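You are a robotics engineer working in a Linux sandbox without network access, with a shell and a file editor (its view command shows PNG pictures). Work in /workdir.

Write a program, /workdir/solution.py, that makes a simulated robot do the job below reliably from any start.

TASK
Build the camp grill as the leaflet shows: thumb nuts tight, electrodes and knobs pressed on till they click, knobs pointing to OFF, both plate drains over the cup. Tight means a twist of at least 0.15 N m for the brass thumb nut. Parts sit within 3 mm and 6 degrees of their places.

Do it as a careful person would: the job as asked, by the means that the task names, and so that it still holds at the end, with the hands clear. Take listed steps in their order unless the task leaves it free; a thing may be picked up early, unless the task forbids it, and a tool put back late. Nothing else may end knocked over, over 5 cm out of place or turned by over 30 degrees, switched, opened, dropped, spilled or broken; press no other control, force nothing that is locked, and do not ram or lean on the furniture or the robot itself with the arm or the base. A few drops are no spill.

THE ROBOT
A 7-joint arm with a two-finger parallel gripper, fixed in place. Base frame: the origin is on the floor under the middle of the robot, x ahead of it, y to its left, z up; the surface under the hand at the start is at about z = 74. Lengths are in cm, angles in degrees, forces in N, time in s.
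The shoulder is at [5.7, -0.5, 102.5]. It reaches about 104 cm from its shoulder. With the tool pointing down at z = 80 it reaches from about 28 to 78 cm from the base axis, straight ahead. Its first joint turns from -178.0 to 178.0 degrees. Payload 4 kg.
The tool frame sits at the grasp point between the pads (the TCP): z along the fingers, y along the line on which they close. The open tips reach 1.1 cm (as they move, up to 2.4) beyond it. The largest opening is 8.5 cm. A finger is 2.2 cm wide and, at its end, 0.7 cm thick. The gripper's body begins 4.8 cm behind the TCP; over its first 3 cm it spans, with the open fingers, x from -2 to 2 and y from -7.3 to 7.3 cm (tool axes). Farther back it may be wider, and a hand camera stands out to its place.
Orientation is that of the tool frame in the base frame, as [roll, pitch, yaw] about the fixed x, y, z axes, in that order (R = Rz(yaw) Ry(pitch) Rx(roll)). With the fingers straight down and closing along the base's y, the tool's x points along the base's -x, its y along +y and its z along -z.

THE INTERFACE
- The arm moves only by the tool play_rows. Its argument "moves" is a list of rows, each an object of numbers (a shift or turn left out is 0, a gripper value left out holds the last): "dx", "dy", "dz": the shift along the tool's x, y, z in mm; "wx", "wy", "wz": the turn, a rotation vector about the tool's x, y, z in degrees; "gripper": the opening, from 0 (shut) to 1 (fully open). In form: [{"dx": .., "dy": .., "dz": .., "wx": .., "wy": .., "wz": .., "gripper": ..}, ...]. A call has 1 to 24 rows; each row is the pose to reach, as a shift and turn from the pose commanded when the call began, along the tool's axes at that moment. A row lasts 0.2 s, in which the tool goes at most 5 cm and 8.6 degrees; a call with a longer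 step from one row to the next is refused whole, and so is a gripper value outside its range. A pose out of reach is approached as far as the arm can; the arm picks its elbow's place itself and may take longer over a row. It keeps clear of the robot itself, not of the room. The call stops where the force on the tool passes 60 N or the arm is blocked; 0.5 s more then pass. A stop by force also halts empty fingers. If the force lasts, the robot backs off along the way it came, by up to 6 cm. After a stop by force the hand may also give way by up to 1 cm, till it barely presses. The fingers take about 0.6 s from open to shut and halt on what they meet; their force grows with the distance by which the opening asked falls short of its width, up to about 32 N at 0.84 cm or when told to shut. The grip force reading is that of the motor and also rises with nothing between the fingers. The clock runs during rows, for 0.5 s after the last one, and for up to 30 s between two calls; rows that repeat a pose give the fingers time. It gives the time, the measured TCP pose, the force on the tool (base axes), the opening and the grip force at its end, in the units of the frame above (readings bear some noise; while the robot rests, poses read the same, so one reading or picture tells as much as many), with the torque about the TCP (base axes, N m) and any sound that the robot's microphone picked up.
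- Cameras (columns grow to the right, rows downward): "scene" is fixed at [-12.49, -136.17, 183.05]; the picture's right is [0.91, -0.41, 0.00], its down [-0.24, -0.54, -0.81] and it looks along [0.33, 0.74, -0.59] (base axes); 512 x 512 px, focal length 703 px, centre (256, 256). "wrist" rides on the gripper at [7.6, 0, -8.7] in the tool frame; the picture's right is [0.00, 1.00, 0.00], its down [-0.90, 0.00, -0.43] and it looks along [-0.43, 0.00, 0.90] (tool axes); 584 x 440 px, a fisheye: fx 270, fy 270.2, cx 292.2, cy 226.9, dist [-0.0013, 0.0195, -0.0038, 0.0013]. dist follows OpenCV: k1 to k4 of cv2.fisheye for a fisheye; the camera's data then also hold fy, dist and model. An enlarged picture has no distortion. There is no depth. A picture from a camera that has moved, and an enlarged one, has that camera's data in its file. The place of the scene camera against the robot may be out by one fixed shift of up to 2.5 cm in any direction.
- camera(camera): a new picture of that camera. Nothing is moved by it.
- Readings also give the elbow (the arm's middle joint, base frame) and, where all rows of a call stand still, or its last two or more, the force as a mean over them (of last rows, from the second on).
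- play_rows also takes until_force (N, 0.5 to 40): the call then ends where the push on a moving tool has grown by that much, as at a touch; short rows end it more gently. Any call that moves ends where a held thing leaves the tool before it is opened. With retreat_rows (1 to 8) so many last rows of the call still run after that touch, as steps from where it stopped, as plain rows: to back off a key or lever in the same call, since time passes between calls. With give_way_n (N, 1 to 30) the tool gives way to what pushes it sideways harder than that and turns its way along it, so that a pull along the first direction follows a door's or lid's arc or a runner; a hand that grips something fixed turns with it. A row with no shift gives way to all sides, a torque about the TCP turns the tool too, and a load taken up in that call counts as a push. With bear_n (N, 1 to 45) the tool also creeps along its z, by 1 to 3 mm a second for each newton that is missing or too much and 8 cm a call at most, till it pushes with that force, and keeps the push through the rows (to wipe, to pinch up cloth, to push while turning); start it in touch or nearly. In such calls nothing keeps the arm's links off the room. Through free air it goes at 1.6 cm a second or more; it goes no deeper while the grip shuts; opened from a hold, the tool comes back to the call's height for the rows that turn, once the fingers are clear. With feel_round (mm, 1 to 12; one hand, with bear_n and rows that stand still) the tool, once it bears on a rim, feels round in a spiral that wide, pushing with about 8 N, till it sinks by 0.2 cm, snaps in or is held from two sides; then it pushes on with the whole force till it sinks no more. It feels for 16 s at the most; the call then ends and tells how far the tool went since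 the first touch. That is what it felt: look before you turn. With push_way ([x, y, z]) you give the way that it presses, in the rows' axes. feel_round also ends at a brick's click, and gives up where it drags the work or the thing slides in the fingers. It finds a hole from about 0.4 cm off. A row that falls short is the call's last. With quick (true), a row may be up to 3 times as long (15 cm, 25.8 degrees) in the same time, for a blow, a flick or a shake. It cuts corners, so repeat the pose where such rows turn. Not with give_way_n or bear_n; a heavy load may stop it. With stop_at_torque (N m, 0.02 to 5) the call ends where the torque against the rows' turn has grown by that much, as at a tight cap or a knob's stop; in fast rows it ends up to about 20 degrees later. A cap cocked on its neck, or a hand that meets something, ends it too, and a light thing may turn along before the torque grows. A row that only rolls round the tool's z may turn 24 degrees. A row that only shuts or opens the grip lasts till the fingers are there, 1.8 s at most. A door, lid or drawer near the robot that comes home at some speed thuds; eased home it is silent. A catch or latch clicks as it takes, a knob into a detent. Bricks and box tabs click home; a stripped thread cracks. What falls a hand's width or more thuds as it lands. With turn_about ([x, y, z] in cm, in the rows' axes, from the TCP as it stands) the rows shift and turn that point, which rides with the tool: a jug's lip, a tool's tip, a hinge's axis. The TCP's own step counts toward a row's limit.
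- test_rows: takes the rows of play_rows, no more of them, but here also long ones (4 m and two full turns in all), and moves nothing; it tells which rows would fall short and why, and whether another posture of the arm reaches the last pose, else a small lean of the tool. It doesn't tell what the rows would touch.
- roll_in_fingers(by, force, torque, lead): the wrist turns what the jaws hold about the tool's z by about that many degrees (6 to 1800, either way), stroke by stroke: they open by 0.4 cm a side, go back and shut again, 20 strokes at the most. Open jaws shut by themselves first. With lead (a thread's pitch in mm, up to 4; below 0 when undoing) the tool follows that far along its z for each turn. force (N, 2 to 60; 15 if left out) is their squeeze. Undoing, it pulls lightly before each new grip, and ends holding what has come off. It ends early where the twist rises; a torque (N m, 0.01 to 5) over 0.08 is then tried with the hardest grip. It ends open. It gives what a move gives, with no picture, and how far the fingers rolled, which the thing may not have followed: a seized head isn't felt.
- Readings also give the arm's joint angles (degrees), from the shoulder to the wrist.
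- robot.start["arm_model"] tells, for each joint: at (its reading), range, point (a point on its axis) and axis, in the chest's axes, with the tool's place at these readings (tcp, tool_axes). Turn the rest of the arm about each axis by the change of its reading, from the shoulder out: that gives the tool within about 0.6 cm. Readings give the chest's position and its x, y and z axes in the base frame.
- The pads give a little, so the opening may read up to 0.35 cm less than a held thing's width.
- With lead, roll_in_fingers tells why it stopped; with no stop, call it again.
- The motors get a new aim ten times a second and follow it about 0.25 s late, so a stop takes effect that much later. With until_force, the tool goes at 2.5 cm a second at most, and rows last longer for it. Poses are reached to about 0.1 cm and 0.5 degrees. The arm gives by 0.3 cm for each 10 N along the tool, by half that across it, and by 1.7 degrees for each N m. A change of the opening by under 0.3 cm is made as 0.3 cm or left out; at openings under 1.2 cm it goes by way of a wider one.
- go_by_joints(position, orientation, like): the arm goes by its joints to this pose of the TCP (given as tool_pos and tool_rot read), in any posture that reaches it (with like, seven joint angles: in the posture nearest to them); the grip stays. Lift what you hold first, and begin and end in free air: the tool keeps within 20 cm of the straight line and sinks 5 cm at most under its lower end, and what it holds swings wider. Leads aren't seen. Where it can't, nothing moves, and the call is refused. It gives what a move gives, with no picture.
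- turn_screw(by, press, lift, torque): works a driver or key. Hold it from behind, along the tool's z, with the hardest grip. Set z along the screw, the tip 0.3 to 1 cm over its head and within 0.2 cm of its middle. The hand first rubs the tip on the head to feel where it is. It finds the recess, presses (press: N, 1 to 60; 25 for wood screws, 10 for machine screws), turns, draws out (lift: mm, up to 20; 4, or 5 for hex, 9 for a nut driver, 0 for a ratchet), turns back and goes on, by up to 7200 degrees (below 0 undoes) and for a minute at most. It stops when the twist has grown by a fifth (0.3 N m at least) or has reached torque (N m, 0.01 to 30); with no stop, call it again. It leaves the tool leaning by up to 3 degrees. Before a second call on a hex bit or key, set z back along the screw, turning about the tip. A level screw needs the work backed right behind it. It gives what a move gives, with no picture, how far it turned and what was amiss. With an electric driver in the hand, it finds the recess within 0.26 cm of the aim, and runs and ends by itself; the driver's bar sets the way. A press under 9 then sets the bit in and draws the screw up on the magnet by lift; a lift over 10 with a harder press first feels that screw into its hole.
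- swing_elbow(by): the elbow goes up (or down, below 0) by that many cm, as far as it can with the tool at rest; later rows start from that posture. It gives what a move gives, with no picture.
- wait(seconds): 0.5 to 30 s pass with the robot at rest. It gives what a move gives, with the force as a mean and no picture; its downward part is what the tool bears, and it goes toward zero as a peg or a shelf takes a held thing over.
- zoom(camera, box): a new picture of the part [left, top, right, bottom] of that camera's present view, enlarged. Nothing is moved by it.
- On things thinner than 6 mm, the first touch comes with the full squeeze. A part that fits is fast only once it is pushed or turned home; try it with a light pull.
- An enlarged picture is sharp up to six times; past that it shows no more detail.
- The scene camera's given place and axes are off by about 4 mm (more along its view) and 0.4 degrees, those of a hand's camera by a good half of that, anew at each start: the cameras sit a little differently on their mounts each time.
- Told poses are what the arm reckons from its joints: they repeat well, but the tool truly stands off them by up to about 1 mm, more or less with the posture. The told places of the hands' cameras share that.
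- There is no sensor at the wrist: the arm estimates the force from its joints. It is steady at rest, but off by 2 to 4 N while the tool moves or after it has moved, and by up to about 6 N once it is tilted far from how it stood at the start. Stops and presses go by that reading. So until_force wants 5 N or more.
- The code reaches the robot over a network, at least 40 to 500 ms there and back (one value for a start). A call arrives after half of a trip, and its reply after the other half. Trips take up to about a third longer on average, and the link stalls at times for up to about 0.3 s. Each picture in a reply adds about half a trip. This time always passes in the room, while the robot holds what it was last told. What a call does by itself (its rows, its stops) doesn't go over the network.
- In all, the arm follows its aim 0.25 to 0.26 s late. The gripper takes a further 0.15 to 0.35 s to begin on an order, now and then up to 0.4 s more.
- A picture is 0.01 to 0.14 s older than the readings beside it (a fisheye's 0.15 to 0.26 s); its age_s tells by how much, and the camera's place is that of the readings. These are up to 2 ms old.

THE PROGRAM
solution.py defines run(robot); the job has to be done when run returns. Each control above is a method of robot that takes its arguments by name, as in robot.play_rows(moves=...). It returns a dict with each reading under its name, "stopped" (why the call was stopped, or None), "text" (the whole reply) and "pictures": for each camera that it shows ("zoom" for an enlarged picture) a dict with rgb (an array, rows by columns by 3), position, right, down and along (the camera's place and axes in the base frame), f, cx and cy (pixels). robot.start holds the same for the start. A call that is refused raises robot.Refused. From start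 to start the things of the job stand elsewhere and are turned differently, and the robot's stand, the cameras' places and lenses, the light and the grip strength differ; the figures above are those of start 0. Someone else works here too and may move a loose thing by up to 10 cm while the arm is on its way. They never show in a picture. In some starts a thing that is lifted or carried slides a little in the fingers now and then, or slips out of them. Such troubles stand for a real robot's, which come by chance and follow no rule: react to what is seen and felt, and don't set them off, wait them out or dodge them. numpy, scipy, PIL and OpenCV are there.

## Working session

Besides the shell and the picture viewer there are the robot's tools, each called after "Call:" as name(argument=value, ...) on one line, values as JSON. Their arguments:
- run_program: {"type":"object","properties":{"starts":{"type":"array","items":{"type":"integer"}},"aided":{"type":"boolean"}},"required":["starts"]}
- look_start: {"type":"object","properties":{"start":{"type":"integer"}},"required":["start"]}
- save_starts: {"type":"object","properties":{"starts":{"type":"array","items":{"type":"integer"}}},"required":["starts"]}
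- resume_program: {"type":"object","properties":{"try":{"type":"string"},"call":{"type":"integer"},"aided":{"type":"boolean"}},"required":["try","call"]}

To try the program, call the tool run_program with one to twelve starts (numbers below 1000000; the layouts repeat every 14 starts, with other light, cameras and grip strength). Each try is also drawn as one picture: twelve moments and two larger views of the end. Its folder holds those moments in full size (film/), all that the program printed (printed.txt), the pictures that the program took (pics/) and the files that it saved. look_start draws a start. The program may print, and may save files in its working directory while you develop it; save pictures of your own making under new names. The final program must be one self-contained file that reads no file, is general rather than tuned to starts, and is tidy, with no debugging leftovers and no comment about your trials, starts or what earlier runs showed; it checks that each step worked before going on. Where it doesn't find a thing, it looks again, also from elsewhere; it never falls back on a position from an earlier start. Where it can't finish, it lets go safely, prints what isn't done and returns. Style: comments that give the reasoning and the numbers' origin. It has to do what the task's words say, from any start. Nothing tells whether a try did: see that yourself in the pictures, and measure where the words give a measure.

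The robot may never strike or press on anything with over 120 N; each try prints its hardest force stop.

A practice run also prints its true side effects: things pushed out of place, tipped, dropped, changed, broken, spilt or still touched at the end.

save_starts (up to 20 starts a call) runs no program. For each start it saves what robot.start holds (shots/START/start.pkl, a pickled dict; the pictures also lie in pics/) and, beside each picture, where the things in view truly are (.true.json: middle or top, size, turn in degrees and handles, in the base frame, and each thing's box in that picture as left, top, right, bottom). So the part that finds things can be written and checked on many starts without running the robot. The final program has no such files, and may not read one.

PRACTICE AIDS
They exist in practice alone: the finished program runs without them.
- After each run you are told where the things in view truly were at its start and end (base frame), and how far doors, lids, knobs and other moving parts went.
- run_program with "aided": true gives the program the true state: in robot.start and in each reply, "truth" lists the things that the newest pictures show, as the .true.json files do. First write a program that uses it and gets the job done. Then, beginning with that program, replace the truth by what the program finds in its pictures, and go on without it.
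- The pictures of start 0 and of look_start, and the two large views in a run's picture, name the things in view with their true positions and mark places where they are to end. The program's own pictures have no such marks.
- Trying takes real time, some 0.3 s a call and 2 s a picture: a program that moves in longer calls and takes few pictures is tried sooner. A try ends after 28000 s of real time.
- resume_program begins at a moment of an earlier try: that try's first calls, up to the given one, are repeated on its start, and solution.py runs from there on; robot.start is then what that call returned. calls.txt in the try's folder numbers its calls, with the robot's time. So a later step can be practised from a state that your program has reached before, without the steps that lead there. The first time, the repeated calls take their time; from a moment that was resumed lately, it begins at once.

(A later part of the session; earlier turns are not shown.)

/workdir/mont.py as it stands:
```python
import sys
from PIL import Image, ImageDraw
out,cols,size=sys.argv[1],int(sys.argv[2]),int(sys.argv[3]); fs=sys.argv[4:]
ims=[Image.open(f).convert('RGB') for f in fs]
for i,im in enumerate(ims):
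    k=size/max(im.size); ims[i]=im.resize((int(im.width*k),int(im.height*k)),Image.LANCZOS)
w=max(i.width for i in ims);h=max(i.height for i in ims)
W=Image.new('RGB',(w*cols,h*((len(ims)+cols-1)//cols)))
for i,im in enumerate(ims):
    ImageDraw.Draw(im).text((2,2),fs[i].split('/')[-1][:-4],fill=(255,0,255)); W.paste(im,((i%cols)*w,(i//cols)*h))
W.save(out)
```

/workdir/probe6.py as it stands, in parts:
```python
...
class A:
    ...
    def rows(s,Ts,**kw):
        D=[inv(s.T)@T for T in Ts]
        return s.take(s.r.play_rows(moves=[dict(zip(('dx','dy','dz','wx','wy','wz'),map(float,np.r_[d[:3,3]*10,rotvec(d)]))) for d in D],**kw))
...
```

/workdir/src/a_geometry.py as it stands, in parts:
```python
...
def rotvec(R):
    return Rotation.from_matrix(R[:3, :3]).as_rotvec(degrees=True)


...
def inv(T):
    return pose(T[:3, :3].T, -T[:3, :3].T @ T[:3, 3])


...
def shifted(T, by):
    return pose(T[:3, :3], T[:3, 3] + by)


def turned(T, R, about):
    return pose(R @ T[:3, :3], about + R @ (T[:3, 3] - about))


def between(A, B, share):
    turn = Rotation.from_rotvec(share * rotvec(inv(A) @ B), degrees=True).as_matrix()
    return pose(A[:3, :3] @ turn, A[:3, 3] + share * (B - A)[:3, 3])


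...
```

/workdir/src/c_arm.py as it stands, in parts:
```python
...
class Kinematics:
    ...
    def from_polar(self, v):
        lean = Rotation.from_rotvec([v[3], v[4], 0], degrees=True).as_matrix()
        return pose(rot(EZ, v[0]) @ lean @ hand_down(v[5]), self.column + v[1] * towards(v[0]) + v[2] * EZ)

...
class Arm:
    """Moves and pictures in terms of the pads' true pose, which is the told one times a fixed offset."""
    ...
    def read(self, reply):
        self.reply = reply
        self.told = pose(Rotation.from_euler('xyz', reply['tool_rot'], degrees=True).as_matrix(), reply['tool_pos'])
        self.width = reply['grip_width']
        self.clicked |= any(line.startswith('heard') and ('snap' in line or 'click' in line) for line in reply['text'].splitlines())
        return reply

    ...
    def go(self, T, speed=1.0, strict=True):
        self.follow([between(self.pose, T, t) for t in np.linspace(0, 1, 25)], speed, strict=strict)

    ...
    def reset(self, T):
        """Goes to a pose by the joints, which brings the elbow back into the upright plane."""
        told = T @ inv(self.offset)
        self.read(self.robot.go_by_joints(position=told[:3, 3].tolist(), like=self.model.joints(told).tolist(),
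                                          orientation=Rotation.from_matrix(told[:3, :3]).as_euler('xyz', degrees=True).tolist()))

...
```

```bash
cd /workdir; grep -v found runs/022_start28/log.txt | cut -c1-150 | head -42; sed -n '1,24p' runs/022_start28/replies.txt | cut -c1-190 | awk 'NR%2==0'; grep -E '^\[(9[0-9])\]' runs/022_start28/replies.txt | cut -c1-260
```

```text
[27] mount (-0.30 -0.23 0.12) (-0.00 -0.13 0.07) pads (-0.08 -0.09 0.14) 0.84 box (42.79 5.11 73.87) -90.09
[28] take burner (0) (46.94 47.58 77.03 -2.74 2.21 -132.90) -> (18.75 39.85 79.67 0.00 0.00 -18.84)
[30] inspect burner (-0.03 -0.03 0.05) (2.29 3.56 -0.36) 0.73
[32] down -0.04 (0.04 0.01 -0.04)
[33] width 1.79 36.70
[39] in hand (0.12 -0.02 -0.08) (-0.60 -0.76 0.19) 0.68 0.00
[39] sight (-0.02 -0.01 0.03) -0.05 0.66
[40] aim (0 0) (-0.01 -0.04 2.13) (0.10 -0.34 -0.04)
[42] landed -0.01 t 117.70 z 79.71 F (-0.40 1.70 0.10) Tz -0.02 w 1.76  S
[46] sight (-0.03 -0.03 0.03) -0.03 0.65
[46] check burner (0.01 0.06 -0.06) (0.47 -0.37 0.16) 0.68
[46] take burner (4) (17.77 21.32 76.73 -9.21 6.64 60.29) -> (-3.89 38.22 79.85 -0.80 11.97 3.81)
[49] inspect burner (0.10 -0.14 -0.02) (-0.97 -1.70 0.93) 0.76
[51] down -0.03 (0.04 0.04 -0.03)
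[52] width 1.79 36.70
[58] in hand (-0.09 0.02 -0.02) (0.96 -0.49 0.01) 0.65 0.00
[58] sight (0.03 -0.02 0.03) 0.00 0.62
[59] aim (0 0) (-0.00 -0.09 2.14) (0.45 -0.01 0.08)
[61] landed 0.00 t 161.20 z 79.93 F (-0.90 1.80 1.10) Tz 0.11 w 1.79  S
[65] sight (0.00 -0.01 0.03) 0.01 0.63
[65] check burner (-0.08 0.04 -0.04) (0.24 0.38 0.01) 0.66
[65] take nut (0) (-40.09 37.84 77.26 0.00 0.00 -1.92) -> (16.03 46.33 81.46 0.00 0.00 13.88)
[67] inspect nut (-0.01 0.07 0.00) (0.00 0.00 -3.64) 0.50
[69] down 0.00 (-0.03 -0.10 0.01)
[70] width 2.08 36.70
[75] in hand (0.06 -0.00 0.09) (-0.16 1.32 -1.36) 0.55 0.00
[75] sight (-0.02 -0.01 0.02) -0.05 0.60
[76] aim (0 0) (0.03 -0.01 1.73) (0.16 -0.17 0.10)
[78] landed 1.12 t 194.60 z 82.82 F (-1.10 0.80 -0.30) Tz 0.18 w 2.08  S
[81] in hand (-0.02 0.02 0.03) (-0.09 0.39 0.61) 0.55 0.00
[81] sight (0.00 -0.02 0.03) -0.05 0.57
[82] aim (0 0) (0.04 -0.05 1.79) (0.31 0.16 -0.53)
[84] landed 1.07 t 202.30 z 82.81 F (-1.30 1.00 -1.40) Tz 0.07 w 2.08  S
[87] in hand (-0.01 -0.01 0.03) (0.02 0.08 -0.25) 0.55 0.00
[87] sight (-0.01 -0.01 0.02) -0.05 0.57
[88] aim (0.00 0.12) (0.03 -0.07 1.70) (-0.26 0.20 0.14)
[90] landed 0.46 t 210.50 z 82.22 F (-4.50 -1.40 0.30) Tz 0.12 w 2.08  S
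[91] stroke 102.83 t 213.50 z 82.18 F (0.40 -2.60 -3.10) Tz 0.00 w 2.08  
[95] TROUBLE row 1 steps farther than a row can; nothing moved t 219.90 z 82.26 F (-2.70 -0.30 0.60) Tz 0.06 w 2.08  
[255] take nut (0) (4.85 56.13 77.26 0.00 0.00 -7.30) -> (16.03 46.33 81.46 0.00 0.00 13.88)
[257] inspect nut (-0.08 -0.00 0.00) (0.00 0.00 0.41) 0.49
[259] down -0.09 (0.02 -0.01 -0.08)
[2] go_by_joints 0 {} 9.90 (27.69 -31.18 107.03) (-179.80 0.10 -55.00) F (-0.40 2.50 0.00) T (-0.37 0.13 -0.06) w 8.52 J (-52 10 4 91 -1 79 2) ()
[6] go_by_joints 0 {} 15.90 (41.91 -12.35 106.98) (-179.80 -0.10 -19.20) F (-1.00 2.00 0.80) T (-0.19 -0.30 -0.06) w 8.52 J (-20 10 -1 91 0 79 0) ()
[10] go_by_joints 0 {} 22.00 (42.34 11.02 107.06) (180.00 0.00 16.70) F (0.80 1.10 -0.80) T (-0.13 0.10 -0.12) w 8.52 J (17 10 0 91 0 79 0) ()
[14] go_by_joints 0 {} 27.90 (28.99 30.32 107.02) (179.90 -0.10 52.90) F (-1.70 1.10 0.30) T (-0.02 -0.27 -0.10) w 8.52 J (50 10 -4 91 1 79 0) ()
[18] go_by_joints 0 {} 40.50 (43.12 5.30 102.82) (-179.90 0.00 -112.90) F (-1.00 1.40 0.10) T (-0.20 0.05 -0.07) w 8.52 J (12 10 4 98 -1 71 -120) ()
[22] go_by_joints 0 {} 55.50 (43.00 4.18 102.85) (179.80 0.10 127.30) F (-0.60 0.30 -0.20) T (0.03 -0.02 -0.06) w 8.52 J (7 10 1 99 0 71 121) ()
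[26] play_rows 1 {} 66.50 (42.03 4.82 102.82) (179.90 0.10 7.60) F (-1.50 2.60 -1.10) T (-0.38 -0.18 -0.02) w 2.96 J (8 9 0 100 0 71 0) ()
[29] play_rows 20 {} 90.40 (38.44 34.65 84.17) (-179.70 -3.40 -85.70) F (-1.10 0.40 0.20) T (-0.09 -0.21 0.20) w 8.52 J (56 37 12 96 -6 50 -128) ()
[32] play_rows 16 {'until_force': 6.0} 97.10 (38.53 34.60 77.22) (177.00 -0.70 -85.90) F (0.40 2.60 1.30) T (-0.34 0.10 0.06) w 2.72 J (51 44 9 98 -11 42 -122) ()
[34] play_rows 4 {'until_force': 14} 100.10 (38.50 34.59 78.76) (177.00 -0.70 -85.90) F (-0.30 2.80 -1.10) T (-0.35 -0.02 -0.11) w 1.79 J (52 42 9 97 -11 44 -122) ()
[36] play_rows 11 {} 105.40 (42.30 25.30 85.88) (178.50 0.70 -50.20) F (-1.40 2.20 0.30) T (-0.35 -0.04 0.06) w 1.79 J (35 32 1 101 -1 48 -84) ()
[38] play_rows 8 {'until_force': 8} 111.20 (43.81 12.73 82.15) (-180.00 0.20 -0.30) F (0.00 2.00 0.60) T (-0.21 -0.06 0.13) w 1.79 J (11 32 -11 113 10 36 -28) ()
[90] play_rows 5 {'until_force': 5} 210.50 (50.60 12.75 82.22) (-179.80 2.00 29.00) F (-4.50 -1.40 0.30) T (-0.19 -0.44 0.12) w 2.08 J (17 38 2 99 -1 46 14) (stopped in row 3: the force on the tool changed by as much as was asked; the commanded pose now lies o
[91] play_rows 9 {'stop_at_torque': 0.25} 213.50 (50.49 12.69 82.18) (-179.70 -0.30 -73.90) F (0.40 -2.60 -3.10) T (-0.37 -0.15 0.00) w 2.08 J (35 39 30 102 -25 46 -67) ()
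[92] play_rows 1 {} 215.30 (50.50 12.70 82.19) (-179.70 -0.30 -73.90) F (-0.70 1.20 -0.20) T (-0.35 -0.14 -0.01) w 3.20 J (35 39 30 102 -25 46 -67) ()
[93] play_rows 9 {} 218.60 (50.48 13.14 82.29) (179.80 -0.30 106.50) F (-0.60 1.00 -0.70) T (-0.16 -0.08 0.02) w 3.20 J (-19 53 -61 100 53 60 46) ()
[94] play_rows 1 {} 219.90 (50.38 13.13 82.26) (-180.00 -0.30 106.30) F (-2.70 -0.30 0.60) T (-0.22 -0.04 0.06) w 2.08 J (-19 53 -60 100 53 61 45) ()
[96] play_rows 1 {} 221.40 (50.47 13.22 82.29) (-180.00 -0.30 106.30) F (-0.70 1.00 0.00) T (-0.23 -0.18 0.03) w 3.00 J (-18 53 -60 99 53 61 46) ()
[97] play_rows 7 {} 224.10 (50.45 13.15 89.29) (-180.00 -0.30 106.30) F (-0.90 2.80 -1.80) T (-0.41 -0.12 -0.17) w 3.00 J (-20 48 -65 95 46 68 51) ()
[98] play_rows 12 {} 227.80 (50.41 13.16 104.14) (-180.00 -0.30 106.30) F (-1.30 2.20 1.30) T (-0.37 -0.20 -0.18) w 3.00 J (-22 39 -73 79 36 88 59) ()
[99] go_by_joints 0 {} 231.90 (52.18 13.52 104.21) (-179.90 0.10 16.50) F (-2.50 1.00 -1.40) T (-0.14 -0.39 0.03) w 3.00 J (16 24 0 76 0 80 0) ()
```

```bash
cd /workdir; grep -v found runs/022_start28/log.txt | cut -c1-130 | sed -n '43,75p'; grep -v found runs/022_start30/log.txt | cut -c1-130 | sed -n '20,42p'; grep -h -i "roll_in" runs/01[2-6]*/calls.txt | head; cd runs/022_start28; python3 ../../mont.py ../../pics/m1.png 3 600 o0075_1_nut.jpg o0075_2_box.jpg o0087_1_nut.jpg $(ls o026[0-9]_*_nut.jpg o027[0-9]_*_nut.jpg | head -2) $(ls o026[0-9]_*_box.jpg | head -1)
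```

```text
[260] width 2.08 36.80
[266] in hand (-0.07 -0.00 0.09) (-0.02 1.94 0.47) 0.48 0.00
[266] sight (-0.03 -0.02 0.02) -0.02 0.55
[267] aim (0 0) (0.05 -0.01 2.51) (0.33 -0.43 -0.36)
[269] landed 2.46 t 507.80 z 84.08 F (-1.90 2.30 -0.20) Tz -0.05 w 2.08  S
[273] in hand (-0.05 0.02 -0.00) (0.08 1.41 -0.34) 0.48 0.00
[273] sight (-0.01 -0.01 0.03) -0.01 0.54
[274] aim (0 0) (-0.03 -0.19 2.46) (0.13 -0.67 0.18)
[276] landed 2.45 t 517.20 z 84.07 F (-1.40 1.00 0.60) Tz -0.07 w 2.08  S
[280] in hand (0.03 0.01 -0.02) (0.05 0.51 -0.29) 0.50 0.00
[280] sight (0.01 -0.01 0.02) 0.00 0.56
[281] aim (0.00 0.12) (0.09 -0.28 2.46) (0.04 -0.39 -0.35)
[283] landed 2.47 t 526.90 z 84.06 F (-1.90 0.60 1.10) Tz 0.07 w 2.08  S
[287] in hand (-0.05 0.00 -0.03) (-0.00 0.46 0.08) 0.50 0.00
[287] sight (-0.03 -0.03 0.02) -0.01 0.55
[288] aim (-0.00 -0.12) (-0.12 0.09 2.49) (0.29 -0.44 0.17)
[290] landed 2.48 t 536.60 z 84.03 F (-2.20 1.40 -0.40) Tz 0.04 w 2.08  S
[294] in hand (0.05 -0.00 -0.03) (0.02 0.68 -0.26) 0.50 0.00
[294] sight (0.02 -0.00 0.01) 0.01 0.54
[295] aim (0.12 0.00) (-0.03 -0.12 2.49) (0.10 -0.64 0.25)
[297] landed 2.45 t 546.30 z 83.97 F (-2.10 1.30 -2.90) Tz 0.12 w 2.08  S
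[301] in hand (-0.06 0.02 -0.04) (-0.05 1.18 0.03) 0.54 0.00
[301] sight (0.00 -0.01 0.02) 0.01 0.55
[302] aim (-0.12 0.00) (0.30 -0.10 2.51) (0.25 -0.41 0.19)
[304] landed 2.51 t 556.10 z 83.97 F (-2.00 0.90 -1.80) Tz 0.07 w 2.08  S
[308] in hand (0.01 0.02 -0.04) (0.04 0.89 0.15) 0.51 0.00
[308] sight (0.00 -0.03 0.02) 0.00 0.55
[309] aim (0.16 0.16) (0.19 -0.32 2.53) (-0.51 -0.03 -0.29)
[311] landed 2.51 t 566.00 z 83.93 F (-1.10 2.60 -0.60) Tz 0.02 w 2.08  S
[315] in hand (0.01 -0.04 -0.03) (0.05 0.99 -0.60) 0.53 0.00
[315] sight (0.01 0.00 -0.00) 0.04 0.55
[316] aim (0.00 0.22) (0.33 -0.15 2.54) (0.12 -0.69 0.16)
[318] landed 2.55 t 575.90 z 83.93 F (-0.20 0.90 1.20) Tz 0.02 w 2.08  S
[65] sight (-0.02 -0.00 0.02) 0.02 0.66
[65] check burner (0.02 0.04 -0.05) (0.40 0.79 0.12) 0.65
[65] take nut (0) (-13.43 70.48 77.21 0.00 0.00 -25.79) -> (2.35 49.98 81.41 0.00 0.00 -28.71)
[67] inspect nut (-0.16 -0.08 0.00) (0.00 0.00 8.18) 0.44
[69] down -0.04 (0.05 -0.06 -0.04)
[70] width 2.06 29.60
[75] in hand (0.02 0.09 0.13) (-0.38 0.60 0.44) 0.53 0.00
[75] sight (-0.00 -0.03 0.05) 0.03 0.62
[76] aim (0 0) (-0.02 0.04 1.70) (-0.02 -0.32 -0.12)
[78] landed 0.51 t 165.20 z 82.29 F (-0.60 0.80 -0.20) Tz 0.23 w 2.06  S
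[79] stroke 61.69 t 167.00 z 82.28 F (-0.90 3.20 -0.80) Tz 0.33 w 2.06  
[83] stroke 241.69 t 175.80 z 82.23 F (3.80 1.90 -0.30) Tz 0.03 w 2.06  
[87] stroke 421.69 t 185.40 z 82.16 F (7.50 3.60 -1.80) Tz 0.19 w 2.06  
[91] TROUBLE row 1 steps farther than a row can; nothing moved t 191.60 z 82.34 F (7.90 -2.10 -1.90) Tz 0.27 w 2.31  
80 235.7 s roll_in_fingers
82 295.1 s roll_in_fingers
84 350.7 s roll_in_fingers
79 234.9 s roll_in_fingers
80 306.5 s roll_in_fingers
80 236.7 s roll_in_fingers
82 294.9 s roll_in_fingers
84 349.5 s roll_in_fingers
```

View /workdir/pics/m1.png

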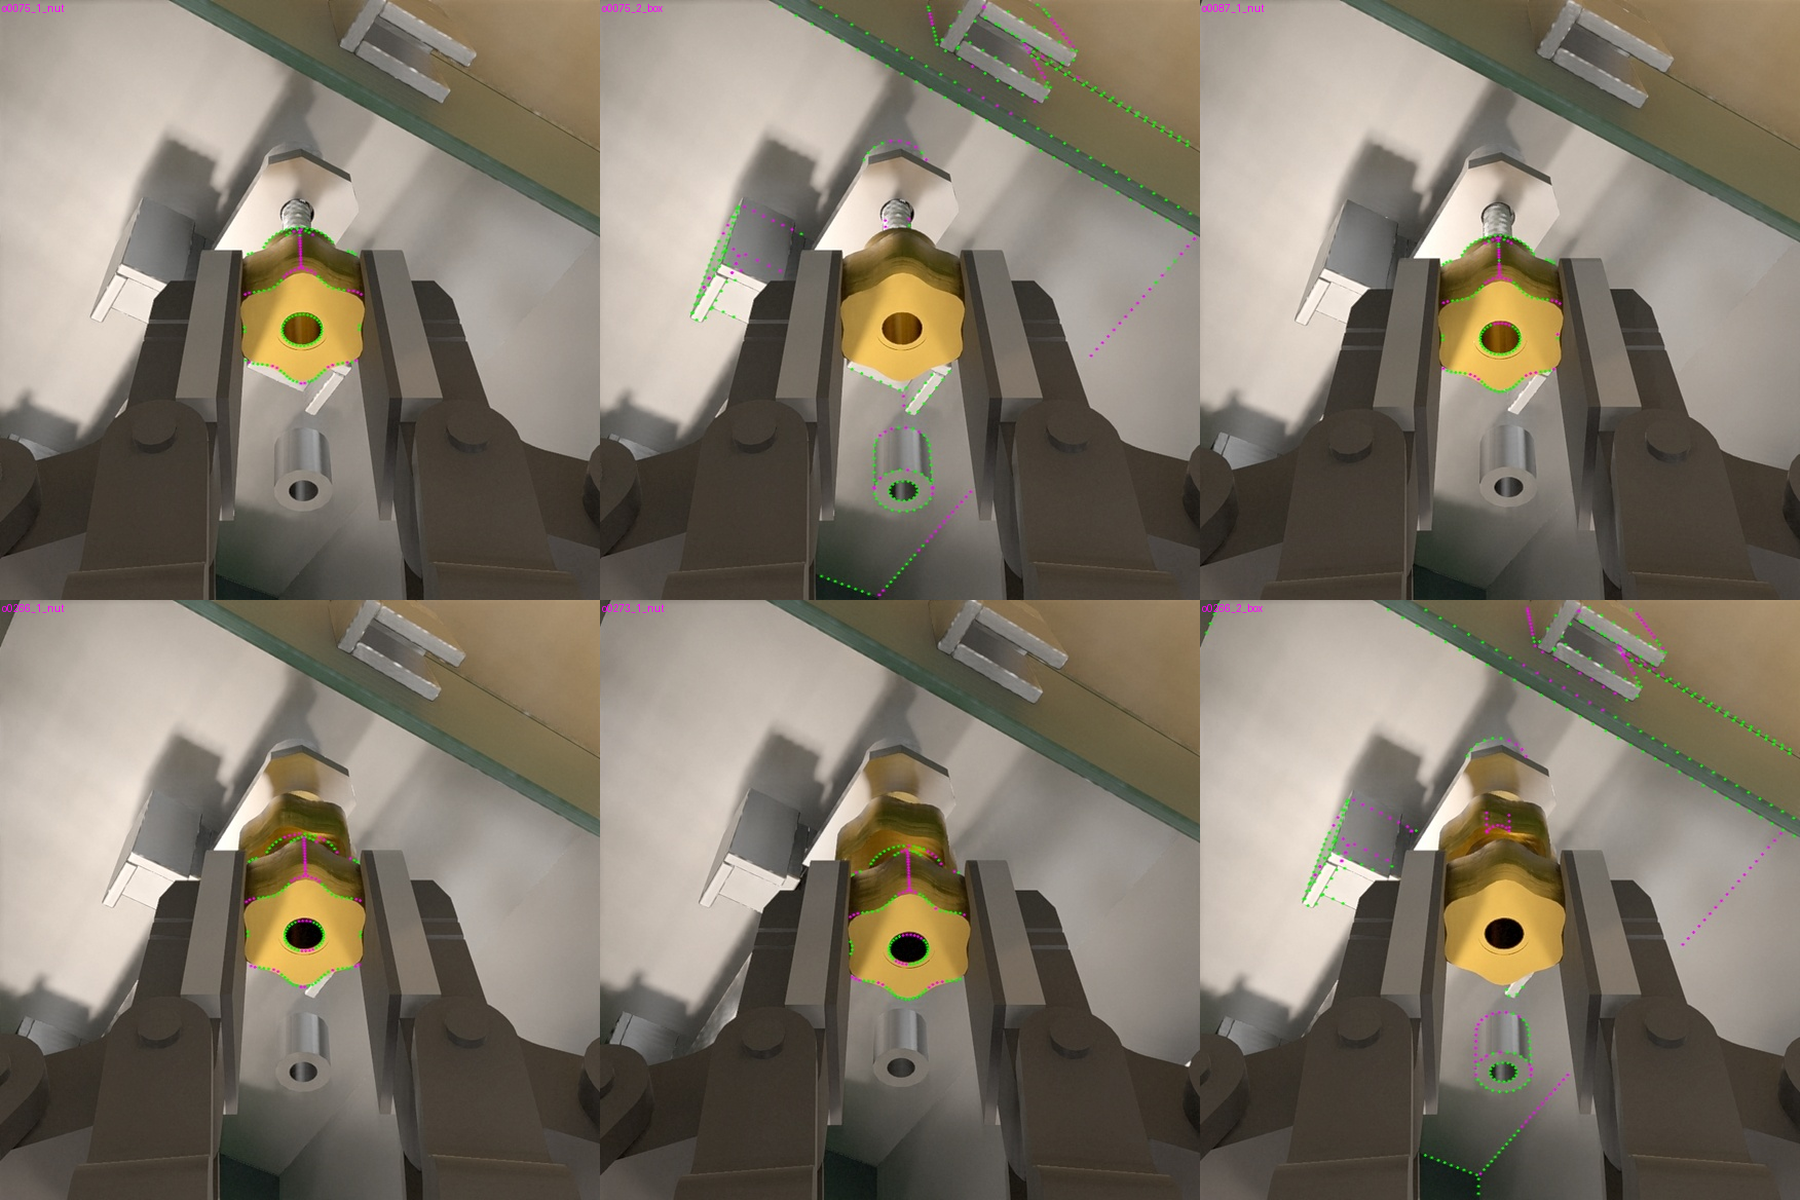

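```bash
cd /workdir; grep -E '^\[(7[3-9]|8[0-9]|90)\]' runs/022_start28/replies.txt | cut -c1-175;  grep -E '^\[(7[6-9]|8[0-9]|90|91)\]' runs/022_start30/replies.txt | cut -c1-185; grep -h -A6 "roll" runs/013_start2/printed.txt | cut -c1-260 | head -20
```

```text
[73] play_rows 20 {} 187.20 (50.67 12.82 85.67) (179.90 -0.30 29.90) F (-1.80 2.20 0.10) T (-0.17 -0.15 0.17) w 2.08 J (17 33 2 99 -2 48 16) ()
[74] play_rows 5 {'until_force': 8} 189.00 (50.63 12.76 83.56) (179.80 0.20 29.90) F (-2.40 0.10 0.20) T (-0.02 -0.31 0.14) w 2.08 J (17 35 2 100 -1 45 15) ()
[76] play_rows 4 {} 191.30 (50.68 12.75 83.43) (-179.80 1.10 28.60) F (-2.00 0.80 0.20) T (-0.19 -0.27 -0.01) w 2.08 J (17 36 2 99 -2 46 14) ()
[77] play_rows 9 {'until_force': 5} 193.20 (50.73 12.75 82.82) (-179.80 1.10 28.60) F (-1.00 0.80 -0.20) T (-0.21 -0.06 0.15) w 2.08 J (17 37 2 99 -2 46 14) (stopped in row 5:
[78] play_rows 9 {'until_force': 5} 194.60 (50.73 12.75 82.82) (-179.80 1.10 28.60) F (-1.10 0.80 -0.30) T (-0.18 -0.06 0.18) w 2.08 J (17 37 2 99 -2 46 14) (stopped in row 3:
[79] play_rows 3 {} 195.90 (50.74 12.78 83.35) (-179.80 1.10 28.60) F (-1.40 1.90 -1.70) T (-0.36 -0.15 -0.06) w 2.08 J (17 36 2 99 -2 46 14) ()
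[80] play_rows 1 {'until_force': 8} 196.90 (50.56 12.78 83.67) (-179.90 1.60 28.60) F (-1.10 1.50 -1.80) T (-0.26 -0.14 -0.04) w 2.08 J (18 36 2 98 -2 47 14) ()
[82] play_rows 3 {} 198.90 (50.73 12.72 83.53) (-179.40 1.70 28.60) F (-1.30 1.40 -0.90) T (-0.39 -0.11 0.08) w 2.08 J (17 36 2 98 -2 48 15) ()
[83] play_rows 10 {'until_force': 5} 201.00 (50.76 12.77 82.81) (-179.40 1.80 29.10) F (-2.10 0.90 -1.90) T (-0.31 -0.24 0.08) w 2.08 J (17 37 2 98 -2 47 15) (stopped in row 6
[84] play_rows 8 {'until_force': 5} 202.30 (50.76 12.76 82.81) (-179.70 1.70 29.00) F (-1.30 1.00 -1.40) T (-0.33 -0.20 0.07) w 2.08 J (17 37 2 98 -2 46 15) (stopped in row 3:
[85] play_rows 4 {} 203.90 (50.70 12.77 83.40) (-179.70 1.70 29.10) F (-1.50 2.10 -1.70) T (-0.40 -0.22 -0.09) w 2.08 J (17 36 2 98 -2 47 15) ()
[86] play_rows 1 {'until_force': 8} 205.00 (50.74 12.84 83.77) (-179.70 1.60 29.00) F (-2.30 1.30 -1.30) T (-0.28 -0.39 -0.09) w 2.08 J (17 36 2 98 -2 48 14) ()
[88] play_rows 3 {} 206.90 (50.66 12.82 83.46) (-179.90 2.10 29.00) F (-1.80 1.60 -0.80) T (-0.27 -0.24 0.08) w 2.08 J (18 36 2 98 -1 48 14) ()
[89] play_rows 9 {'until_force': 5} 209.10 (50.60 12.74 82.22) (-179.80 2.00 29.00) F (-4.40 -1.20 0.20) T (-0.17 -0.44 0.14) w 2.08 J (17 38 2 99 -2 46 14) (stopped in row 7:
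[90] play_rows 5 {'until_force': 5} 210.50 (50.60 12.75 82.22) (-179.80 2.00 29.00) F (-4.50 -1.40 0.30) T (-0.19 -0.44 0.12) w 2.08 J (17 38 2 99 -1 46 14) (stopped in row 3:
[76] play_rows 3 {} 162.40 (56.15 2.02 83.48) (-179.50 0.30 -26.00) F (0.40 -0.40 -0.80) T (-0.14 0.12 0.20) w 2.06 J (3 39 2 92 -3 49 -26) ()
[77] play_rows 9 {'until_force': 5} 164.20 (56.10 2.02 82.29) (-179.50 0.30 -26.00) F (-0.50 0.70 -0.30) T (-0.22 -0.09 0.22) w 2.06 J (3 40 2 93 -3 47 -26) (stopped in row 6: the force
[78] play_rows 6 {'until_force': 5} 165.20 (56.10 2.02 82.29) (-179.50 0.30 -26.00) F (-0.60 0.80 -0.20) T (-0.24 -0.07 0.23) w 2.06 J (3 40 2 93 -3 47 -26) (stopped in row 3: the force
[79] play_rows 6 {'stop_at_torque': 0.25} 167.00 (56.02 1.98 82.28) (179.80 0.20 -87.80) F (-0.90 3.20 -0.80) T (-0.13 0.37 0.33) w 2.06 J (14 41 19 93 -17 49 -76) ()
[80] play_rows 1 {} 167.90 (56.09 1.85 82.32) (179.60 -0.10 -87.60) F (1.20 0.50 -1.30) T (-0.30 0.28 0.25) w 3.18 J (14 41 20 93 -17 49 -76) ()
[81] play_rows 9 {} 170.90 (55.94 2.09 82.33) (179.80 -0.10 92.40) F (1.10 0.50 -1.40) T (0.03 0.12 0.15) w 3.18 J (-30 55 -59 92 52 63 49) ()
[82] play_rows 1 {} 172.00 (56.01 2.16 82.33) (179.70 -0.10 92.20) F (3.30 0.20 -1.30) T (0.10 0.04 0.18) w 2.06 J (-29 55 -58 92 52 63 49) ()
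[83] play_rows 16 {'stop_at_torque': 0.25} 175.80 (56.00 1.96 82.23) (-179.90 0.10 -87.90) F (3.80 1.90 -0.30) T (0.16 -0.15 0.03) w 2.06 J (-7 41 -15 93 13 48 -101) ()
[84] play_rows 1 {} 177.30 (55.99 1.96 82.23) (-179.90 0.10 -88.10) F (0.80 0.60 -0.60) T (-0.06 0.18 0.13) w 3.18 J (-7 41 -15 93 13 48 -101) ()
[85] play_rows 9 {} 180.50 (55.85 1.98 82.22) (-179.50 0.00 93.10) F (1.10 1.10 -0.70) T (-0.22 0.15 0.07) w 3.18 J (-34 69 -80 91 69 80 40) ()
[86] play_rows 1 {} 181.60 (56.04 2.08 82.21) (-180.00 0.40 92.70) F (4.10 0.40 -1.70) T (-0.01 -0.17 0.23) w 2.06 J (-34 69 -80 91 69 80 39) ()
[87] play_rows 16 {'stop_at_torque': 0.25} 185.40 (56.02 2.03 82.16) (-179.70 0.40 -87.40) F (7.50 3.60 -1.80) T (-0.20 0.04 0.19) w 2.06 J (-26 50 -48 92 43 57 -124) ()
[88] play_rows 1 {} 186.90 (56.00 2.03 82.15) (-179.70 0.40 -87.40) F (1.30 0.70 -1.80) T (-0.25 0.16 0.17) w 3.18 J (-26 51 -48 92 43 57 -124) ()
[89] play_rows 9 {} 190.40 (55.65 1.93 82.31) (-179.50 0.20 92.30) F (1.40 -1.30 -1.20) T (0.37 0.20 0.18) w 3.18 J (-35 70 -81 92 70 82 38) ()
[90] play_rows 1 {} 191.60 (56.03 1.96 82.34) (179.90 0.20 92.20) F (7.90 -2.10 -1.90) T (0.39 -0.12 0.27) w 2.31 J (-35 70 -81 92 70 81 38) ()
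[80] roll (-0.16 -0.05 0.51) clock: 235.7
tool_pos: [55.15, 17.47, 82.29]
tool_rot: [179.3, -1.3, -84.2]
ft_force: [0.6, 0.8, -1.2]
mean force: [0.59, 0.69, -1.19]
ft_torque: [-0.12, 0.09, 0.11]
grip_width: 3.19
--
fingers rolled: 720.0
strokes: 6
[82] roll (-0.11 -0.16 0.52) clock: 295.1
tool_pos: [55.2, 17.36, 82.3]
tool_rot: [178.7, -1.4, -84.5]
ft_force: [1.9, 1.4, -1.0]
mean force: [1.77, 1.36, -1.13]
ft_torque: [-0.13, 0.27, 0.1]
grip_width: 3.19
--
fingers rolled: 720.0
strokes: 6
```

```bash
cd /workdir; cat > solution.py <<'EOF'
import sys; sys.path.insert(0,'/workdir')
from dev import *
def run(robot):
    arm=Arm(robot); M=arm.model
    arm.reset(M.from_polar([0,46,106,0,0,20])); arm.go(M.from_polar([0,46,92,0,0,20]))
    C=arm.told.copy(); rng=np.random.default_rng(1); out=open('e.txt','w')
    def mv(d,w=(0,0,0),n=3,tag='',**o):
        nonlocal C
        T=shifted(turned(C,Rotation.from_rotvec(w,degrees=True).as_matrix(),C[:3,3]),d); rows=[]
        for i in range(n):
            s=inv(C)@between(C,T,(i+1)/n); rows.append(dict(zip(('dx','dy','dz','wx','wy','wz'),np.r_[10*s[:3,3],rotvec(s)].tolist())))
        r=arm.read(robot.play_rows(moves=rows,**o)); C=T
        print(tag,np.round(d,2),np.round(w,1),'e',np.round((arm.told-C)[:3,3],2),np.round(rotvec(arm.told@inv(C)),1),file=out,flush=True)
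    for k in range(3): mv((0,0,-.7))
    mv((0,0,0)); mv((0,0,-.7),until_force=8); mv((0,0,-.7),until_force=8)
    for k in range(3): mv((0,0,.7))
    for k in range(4): mv((.05,0,0))
    for k in range(4): mv((-.05,0,0))
    for k in range(4): mv((0,.05,0))
    for k in range(4): mv((0,-.05,0))
    for k in range(4):
        mv(np.r_[rng.normal(size=2)*.1,1.5],rng.normal(size=3)*.8,tag='al')
        mv((0,0,-.5)); mv((0,0,-.5),until_force=8); mv((0,0,-.5),until_force=8)
    r=arm.read(robot.play_rows(moves=[{'dz':5*(i+1)} for i in range(24)],until_force=3)); print(r['text'])
EOF
```

```text
(no output)
```

Call:
run_program(starts=[28])

```text
start 28: the program ran to its end; ended at 70 s after 44 calls; force stops 0; side effects: cg firebox is still touched; picture: runs/023_start28/film.png
truly, at the start (base frame, cm): green fire box middle [43.0, 5.0, 77.7], turned -90.0 degrees; burner tube middle [26.4, 6.8, 74.9], turned -11.0 degrees; heat tent middle [33.0, -16.9, 75.1], turned -78.0 degrees; flat cooking plate middle [55.4, 33.3, 75.3], turned -84.0 degrees; burner tube middle [38.5, 33.6, 75.5], turned -176.0 degrees; heat tent middle [42.9, -46.3, 75.1], turned -10.0 degrees; ribbed cooking plate middle [66.3, -34.7, 75.3], turned 45.0 degrees; side wind guard middle [49.2, 55.3, 78.6], turned -17.0 degrees; side wind guard middle [48.2, 51.9, 78.6], turned -17.0 degrees; back wind guard middle [47.2, 48.6, 78.6], turned -17.0 degrees; drip cup middle [30.3, 54.8, 75.8], turned 116.0 degrees; brass thumb nut middle [34.9, -24.5, 75.0], turned 135.0 degrees; spark electrode middle [45.1, -15.0, 74.6], turned -176.0 degrees; grey gas knob middle [28.0, -28.6, 75.4], turned -50.0 degrees; brass thumb nut middle [61.9, 4.7, 75.0], turned -63.0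 degrees; spark electrode middle [59.9, -10.3, 74.6], turned -27.0 degrees
truly, at the end (base frame, cm): green fire box middle [43.0, 5.0, 77.7], turned -90.0 degrees; burner tube middle [26.4, 6.8, 74.9], turned -11.0 degrees; heat tent middle [33.0, -16.9, 75.1], turned -78.0 degrees; flat cooking plate middle [55.4, 33.3, 75.3], turned -84.0 degrees; burner tube middle [38.5, 33.6, 75.5], turned -176.0 degrees; heat tent middle [42.9, -46.3, 75.1], turned -10.0 degrees; ribbed cooking plate middle [66.3, -34.7, 75.3], turned 45.0 degrees; side wind guard middle [49.2, 55.3, 78.6], turned -17.0 degrees; side wind guard middle [48.2, 51.9, 78.6], turned -17.0 degrees; back wind guard middle [47.2, 48.6, 78.6], turned -17.0 degrees; drip cup middle [30.3, 54.8, 75.8], turned 116.0 degrees; brass thumb nut middle [34.9, -24.5, 75.0], turned 135.0 degrees; grey gas knob middle [28.0, -28.6, 75.4], turned -50.0 degrees; brass thumb nut middle [61.9, 4.7, 75.0], turned -63.0 degrees; spark electrode middle [59.9, -10.3, 74.6], turned -27.0 degrees; grey gas knob middle [43.2, -20.2, 75.4], turned -144.0 degrees
clock: 70.3
tool_pos: [52.37, 0.14, 82.59]
tool_rot: [179.6, -1.4, 20.5]
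ft_force: [-0.7, 1.8, 1.6]
ft_torque: [-0.38, 0.04, 0.01]
grip_width: 8.52
gripper_force: 0.1
joint angles: [-1.4, 35.5, -1.9, 102.1, 1.5, 40.9, 19.2]
elbow: [30.41, -1.1, 136.69]
joints allow a turn about the tool's z of: [250.0, -210.0]
chest position: [-0.01, 0.0, 102.48]
chest axes: [[1.0, 0.0, 0.0], [0.0, 1.0, 0.0], [0.0, 0.0, 1.0]]
stopped in row 18: the force on the tool changed by as much as was asked; the commanded pose now lies on the row's line, as far along as the tool got
```

```bash
cd /workdir; cat runs/023_start28/e.txt
```

```text
 [ 0.   0.  -0.7] [0 0 0] e [ 0.01 -0.01 -0.02] [0. 0. 0.]
 [ 0.   0.  -0.7] [0 0 0] e [ 0.03 -0.01 -0.06] [0.1 0.  0. ]
 [ 0.   0.  -0.7] [0 0 0] e [ 0.06  0.01 -0.01] [0. 0. 0.]
 [0 0 0] [0 0 0] e [0.07 0.01 0.01] [ 0.  -0.1 -0. ]
 [ 0.   0.  -0.7] [0 0 0] e [-0.01 -0.02 -0.03] [0. 0. 0.]
 [ 0.   0.  -0.7] [0 0 0] e [ 0.02  0.01 -0.05] [0.1 0.  0. ]
 [0.  0.  0.7] [0 0 0] e [0.05 0.   0.  ] [ 0.  -0.1 -0. ]
 [0.  0.  0.7] [0 0 0] e [0.04 0.   0.02] [ 0.  -0.1 -0. ]
 [0.  0.  0.7] [0 0 0] e [0.02 0.06 0.  ] [ 0.  -0.1  0.1]
 [0.05 0.   0.  ] [0 0 0] e [-0.06  0.03 -0.03] [0. 0. 0.]
 [0.05 0.   0.  ] [0 0 0] e [-0.01  0.02 -0.01] [ 0.  -0.1 -0. ]
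 [0.05 0.   0.  ] [0 0 0] e [ 0.02  0.02 -0.02] [0. 0. 0.]
 [0.05 0.   0.  ] [0 0 0] e [-0.03  0.02  0.01] [ 0.  -0.1 -0. ]
 [-0.05  0.    0.  ] [0 0 0] e [0.02 0.02 0.  ] [ 0.  -0.1 -0. ]
 [-0.05  0.    0.  ] [0 0 0] e [0.07 0.02 0.  ] [ 0.  -0.1 -0. ]
 [-0.05  0.    0.  ] [0 0 0] e [0.04 0.02 0.  ] [ 0.  -0.1 -0. ]
 [-0.05  0.    0.  ] [0 0 0] e [ 0.09  0.02 -0.01] [ 0.  -0.1 -0. ]
 [0.   0.05 0.  ] [0 0 0] e [ 0.02  0.03 -0.03] [ 0.  -0.1 -0. ]
 [0.   0.05 0.  ] [0 0 0] e [ 0.02 -0.03 -0.03] [ 0.  -0.1 -0. ]
 [0.   0.05 0.  ] [0 0 0] e [ 0.09  0.02 -0.03] [ 0.  -0.1 -0. ]
 [0.   0.05 0.  ] [0 0 0] e [ 0.01  0.03 -0.02] [ 0.  -0.1 -0. ]
 [ 0.   -0.05  0.  ] [0 0 0] e [ 0.01  0.08 -0.03] [ 0.  -0.1 -0. ]
 [ 0.   -0.05  0.  ] [0 0 0] e [ 0.08  0.04 -0.03] [0. 0. 0.]
 [ 0.   -0.05  0.  ] [0 0 0] e [ 0.01  0.04 -0.01] [ 0.  -0.1 -0. ]
 [ 0.   -0.05  0.  ] [0 0 0] e [ 0.08  0.   -0.02] [ 0.  -0.1 -0. ]
al [0.03 0.08 1.5 ] [ 0.3 -1.   0.7] e [0.1  0.03 0.01] [ 0.2 -0.1  0.3]
 [ 0.   0.  -0.5] [0 0 0] e [ 0.03 -0.   -0.07] [0.1 0.  0.3]
 [ 0.   0.  -0.5] [0 0 0] e [ 0.05 -0.01  0.02] [0.1 0.  0.3]
 [ 0.   0.  -0.5] [0 0 0] e [ 0.09 -0.01 -0.06] [0.1 0.  0.3]
al [ 0.04 -0.05  1.5 ] [0.5 0.3 0.2] e [0.02 0.02 0.05] [0.  0.1 0.1]
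 [ 0.   0.  -0.5] [0 0 0] e [0.03 0.02 0.01] [0.  0.1 0.1]
 [ 0.   0.  -0.5] [0 0 0] e [0.03 0.04 0.02] [0.  0.2 0.1]
 [ 0.   0.  -0.5] [0 0 0] e [ 0.    0.01 -0.04] [0.  0.1 0.1]
al [0.   0.05 1.5 ] [-0.6 -0.1 -0.4] e [ 0.04 -0.03 -0.04] [ 0.2 -0.1  0.4]
 [ 0.   0.  -0.5] [0 0 0] e [ 0.04 -0.   -0.05] [ 0.3 -0.   0.4]
 [ 0.   0.  -0.5] [0 0 0] e [ 0.03 -0.04 -0.03] [ 0.3 -0.   0.4]
 [ 0.   0.  -0.5] [0 0 0] e [0.07 0.02 0.  ] [ 0.2 -0.1  0.4]
al [0.06 0.   1.5 ] [-0.2 -0.6 -0.2] e [0.09 0.04 0.04] [0.2 0.1 0.1]
 [ 0.   0.  -0.5] [0 0 0] e [-0.   -0.04 -0.01] [0.1 0.2 0.1]
 [ 0.   0.  -0.5] [0 0 0] e [ 0.07  0.   -0.02] [0.1 0.2 0.1]
 [ 0.   0.  -0.5] [0 0 0] e [ 0.04  0.02 -0.03] [0.1 0.2 0.1]
```

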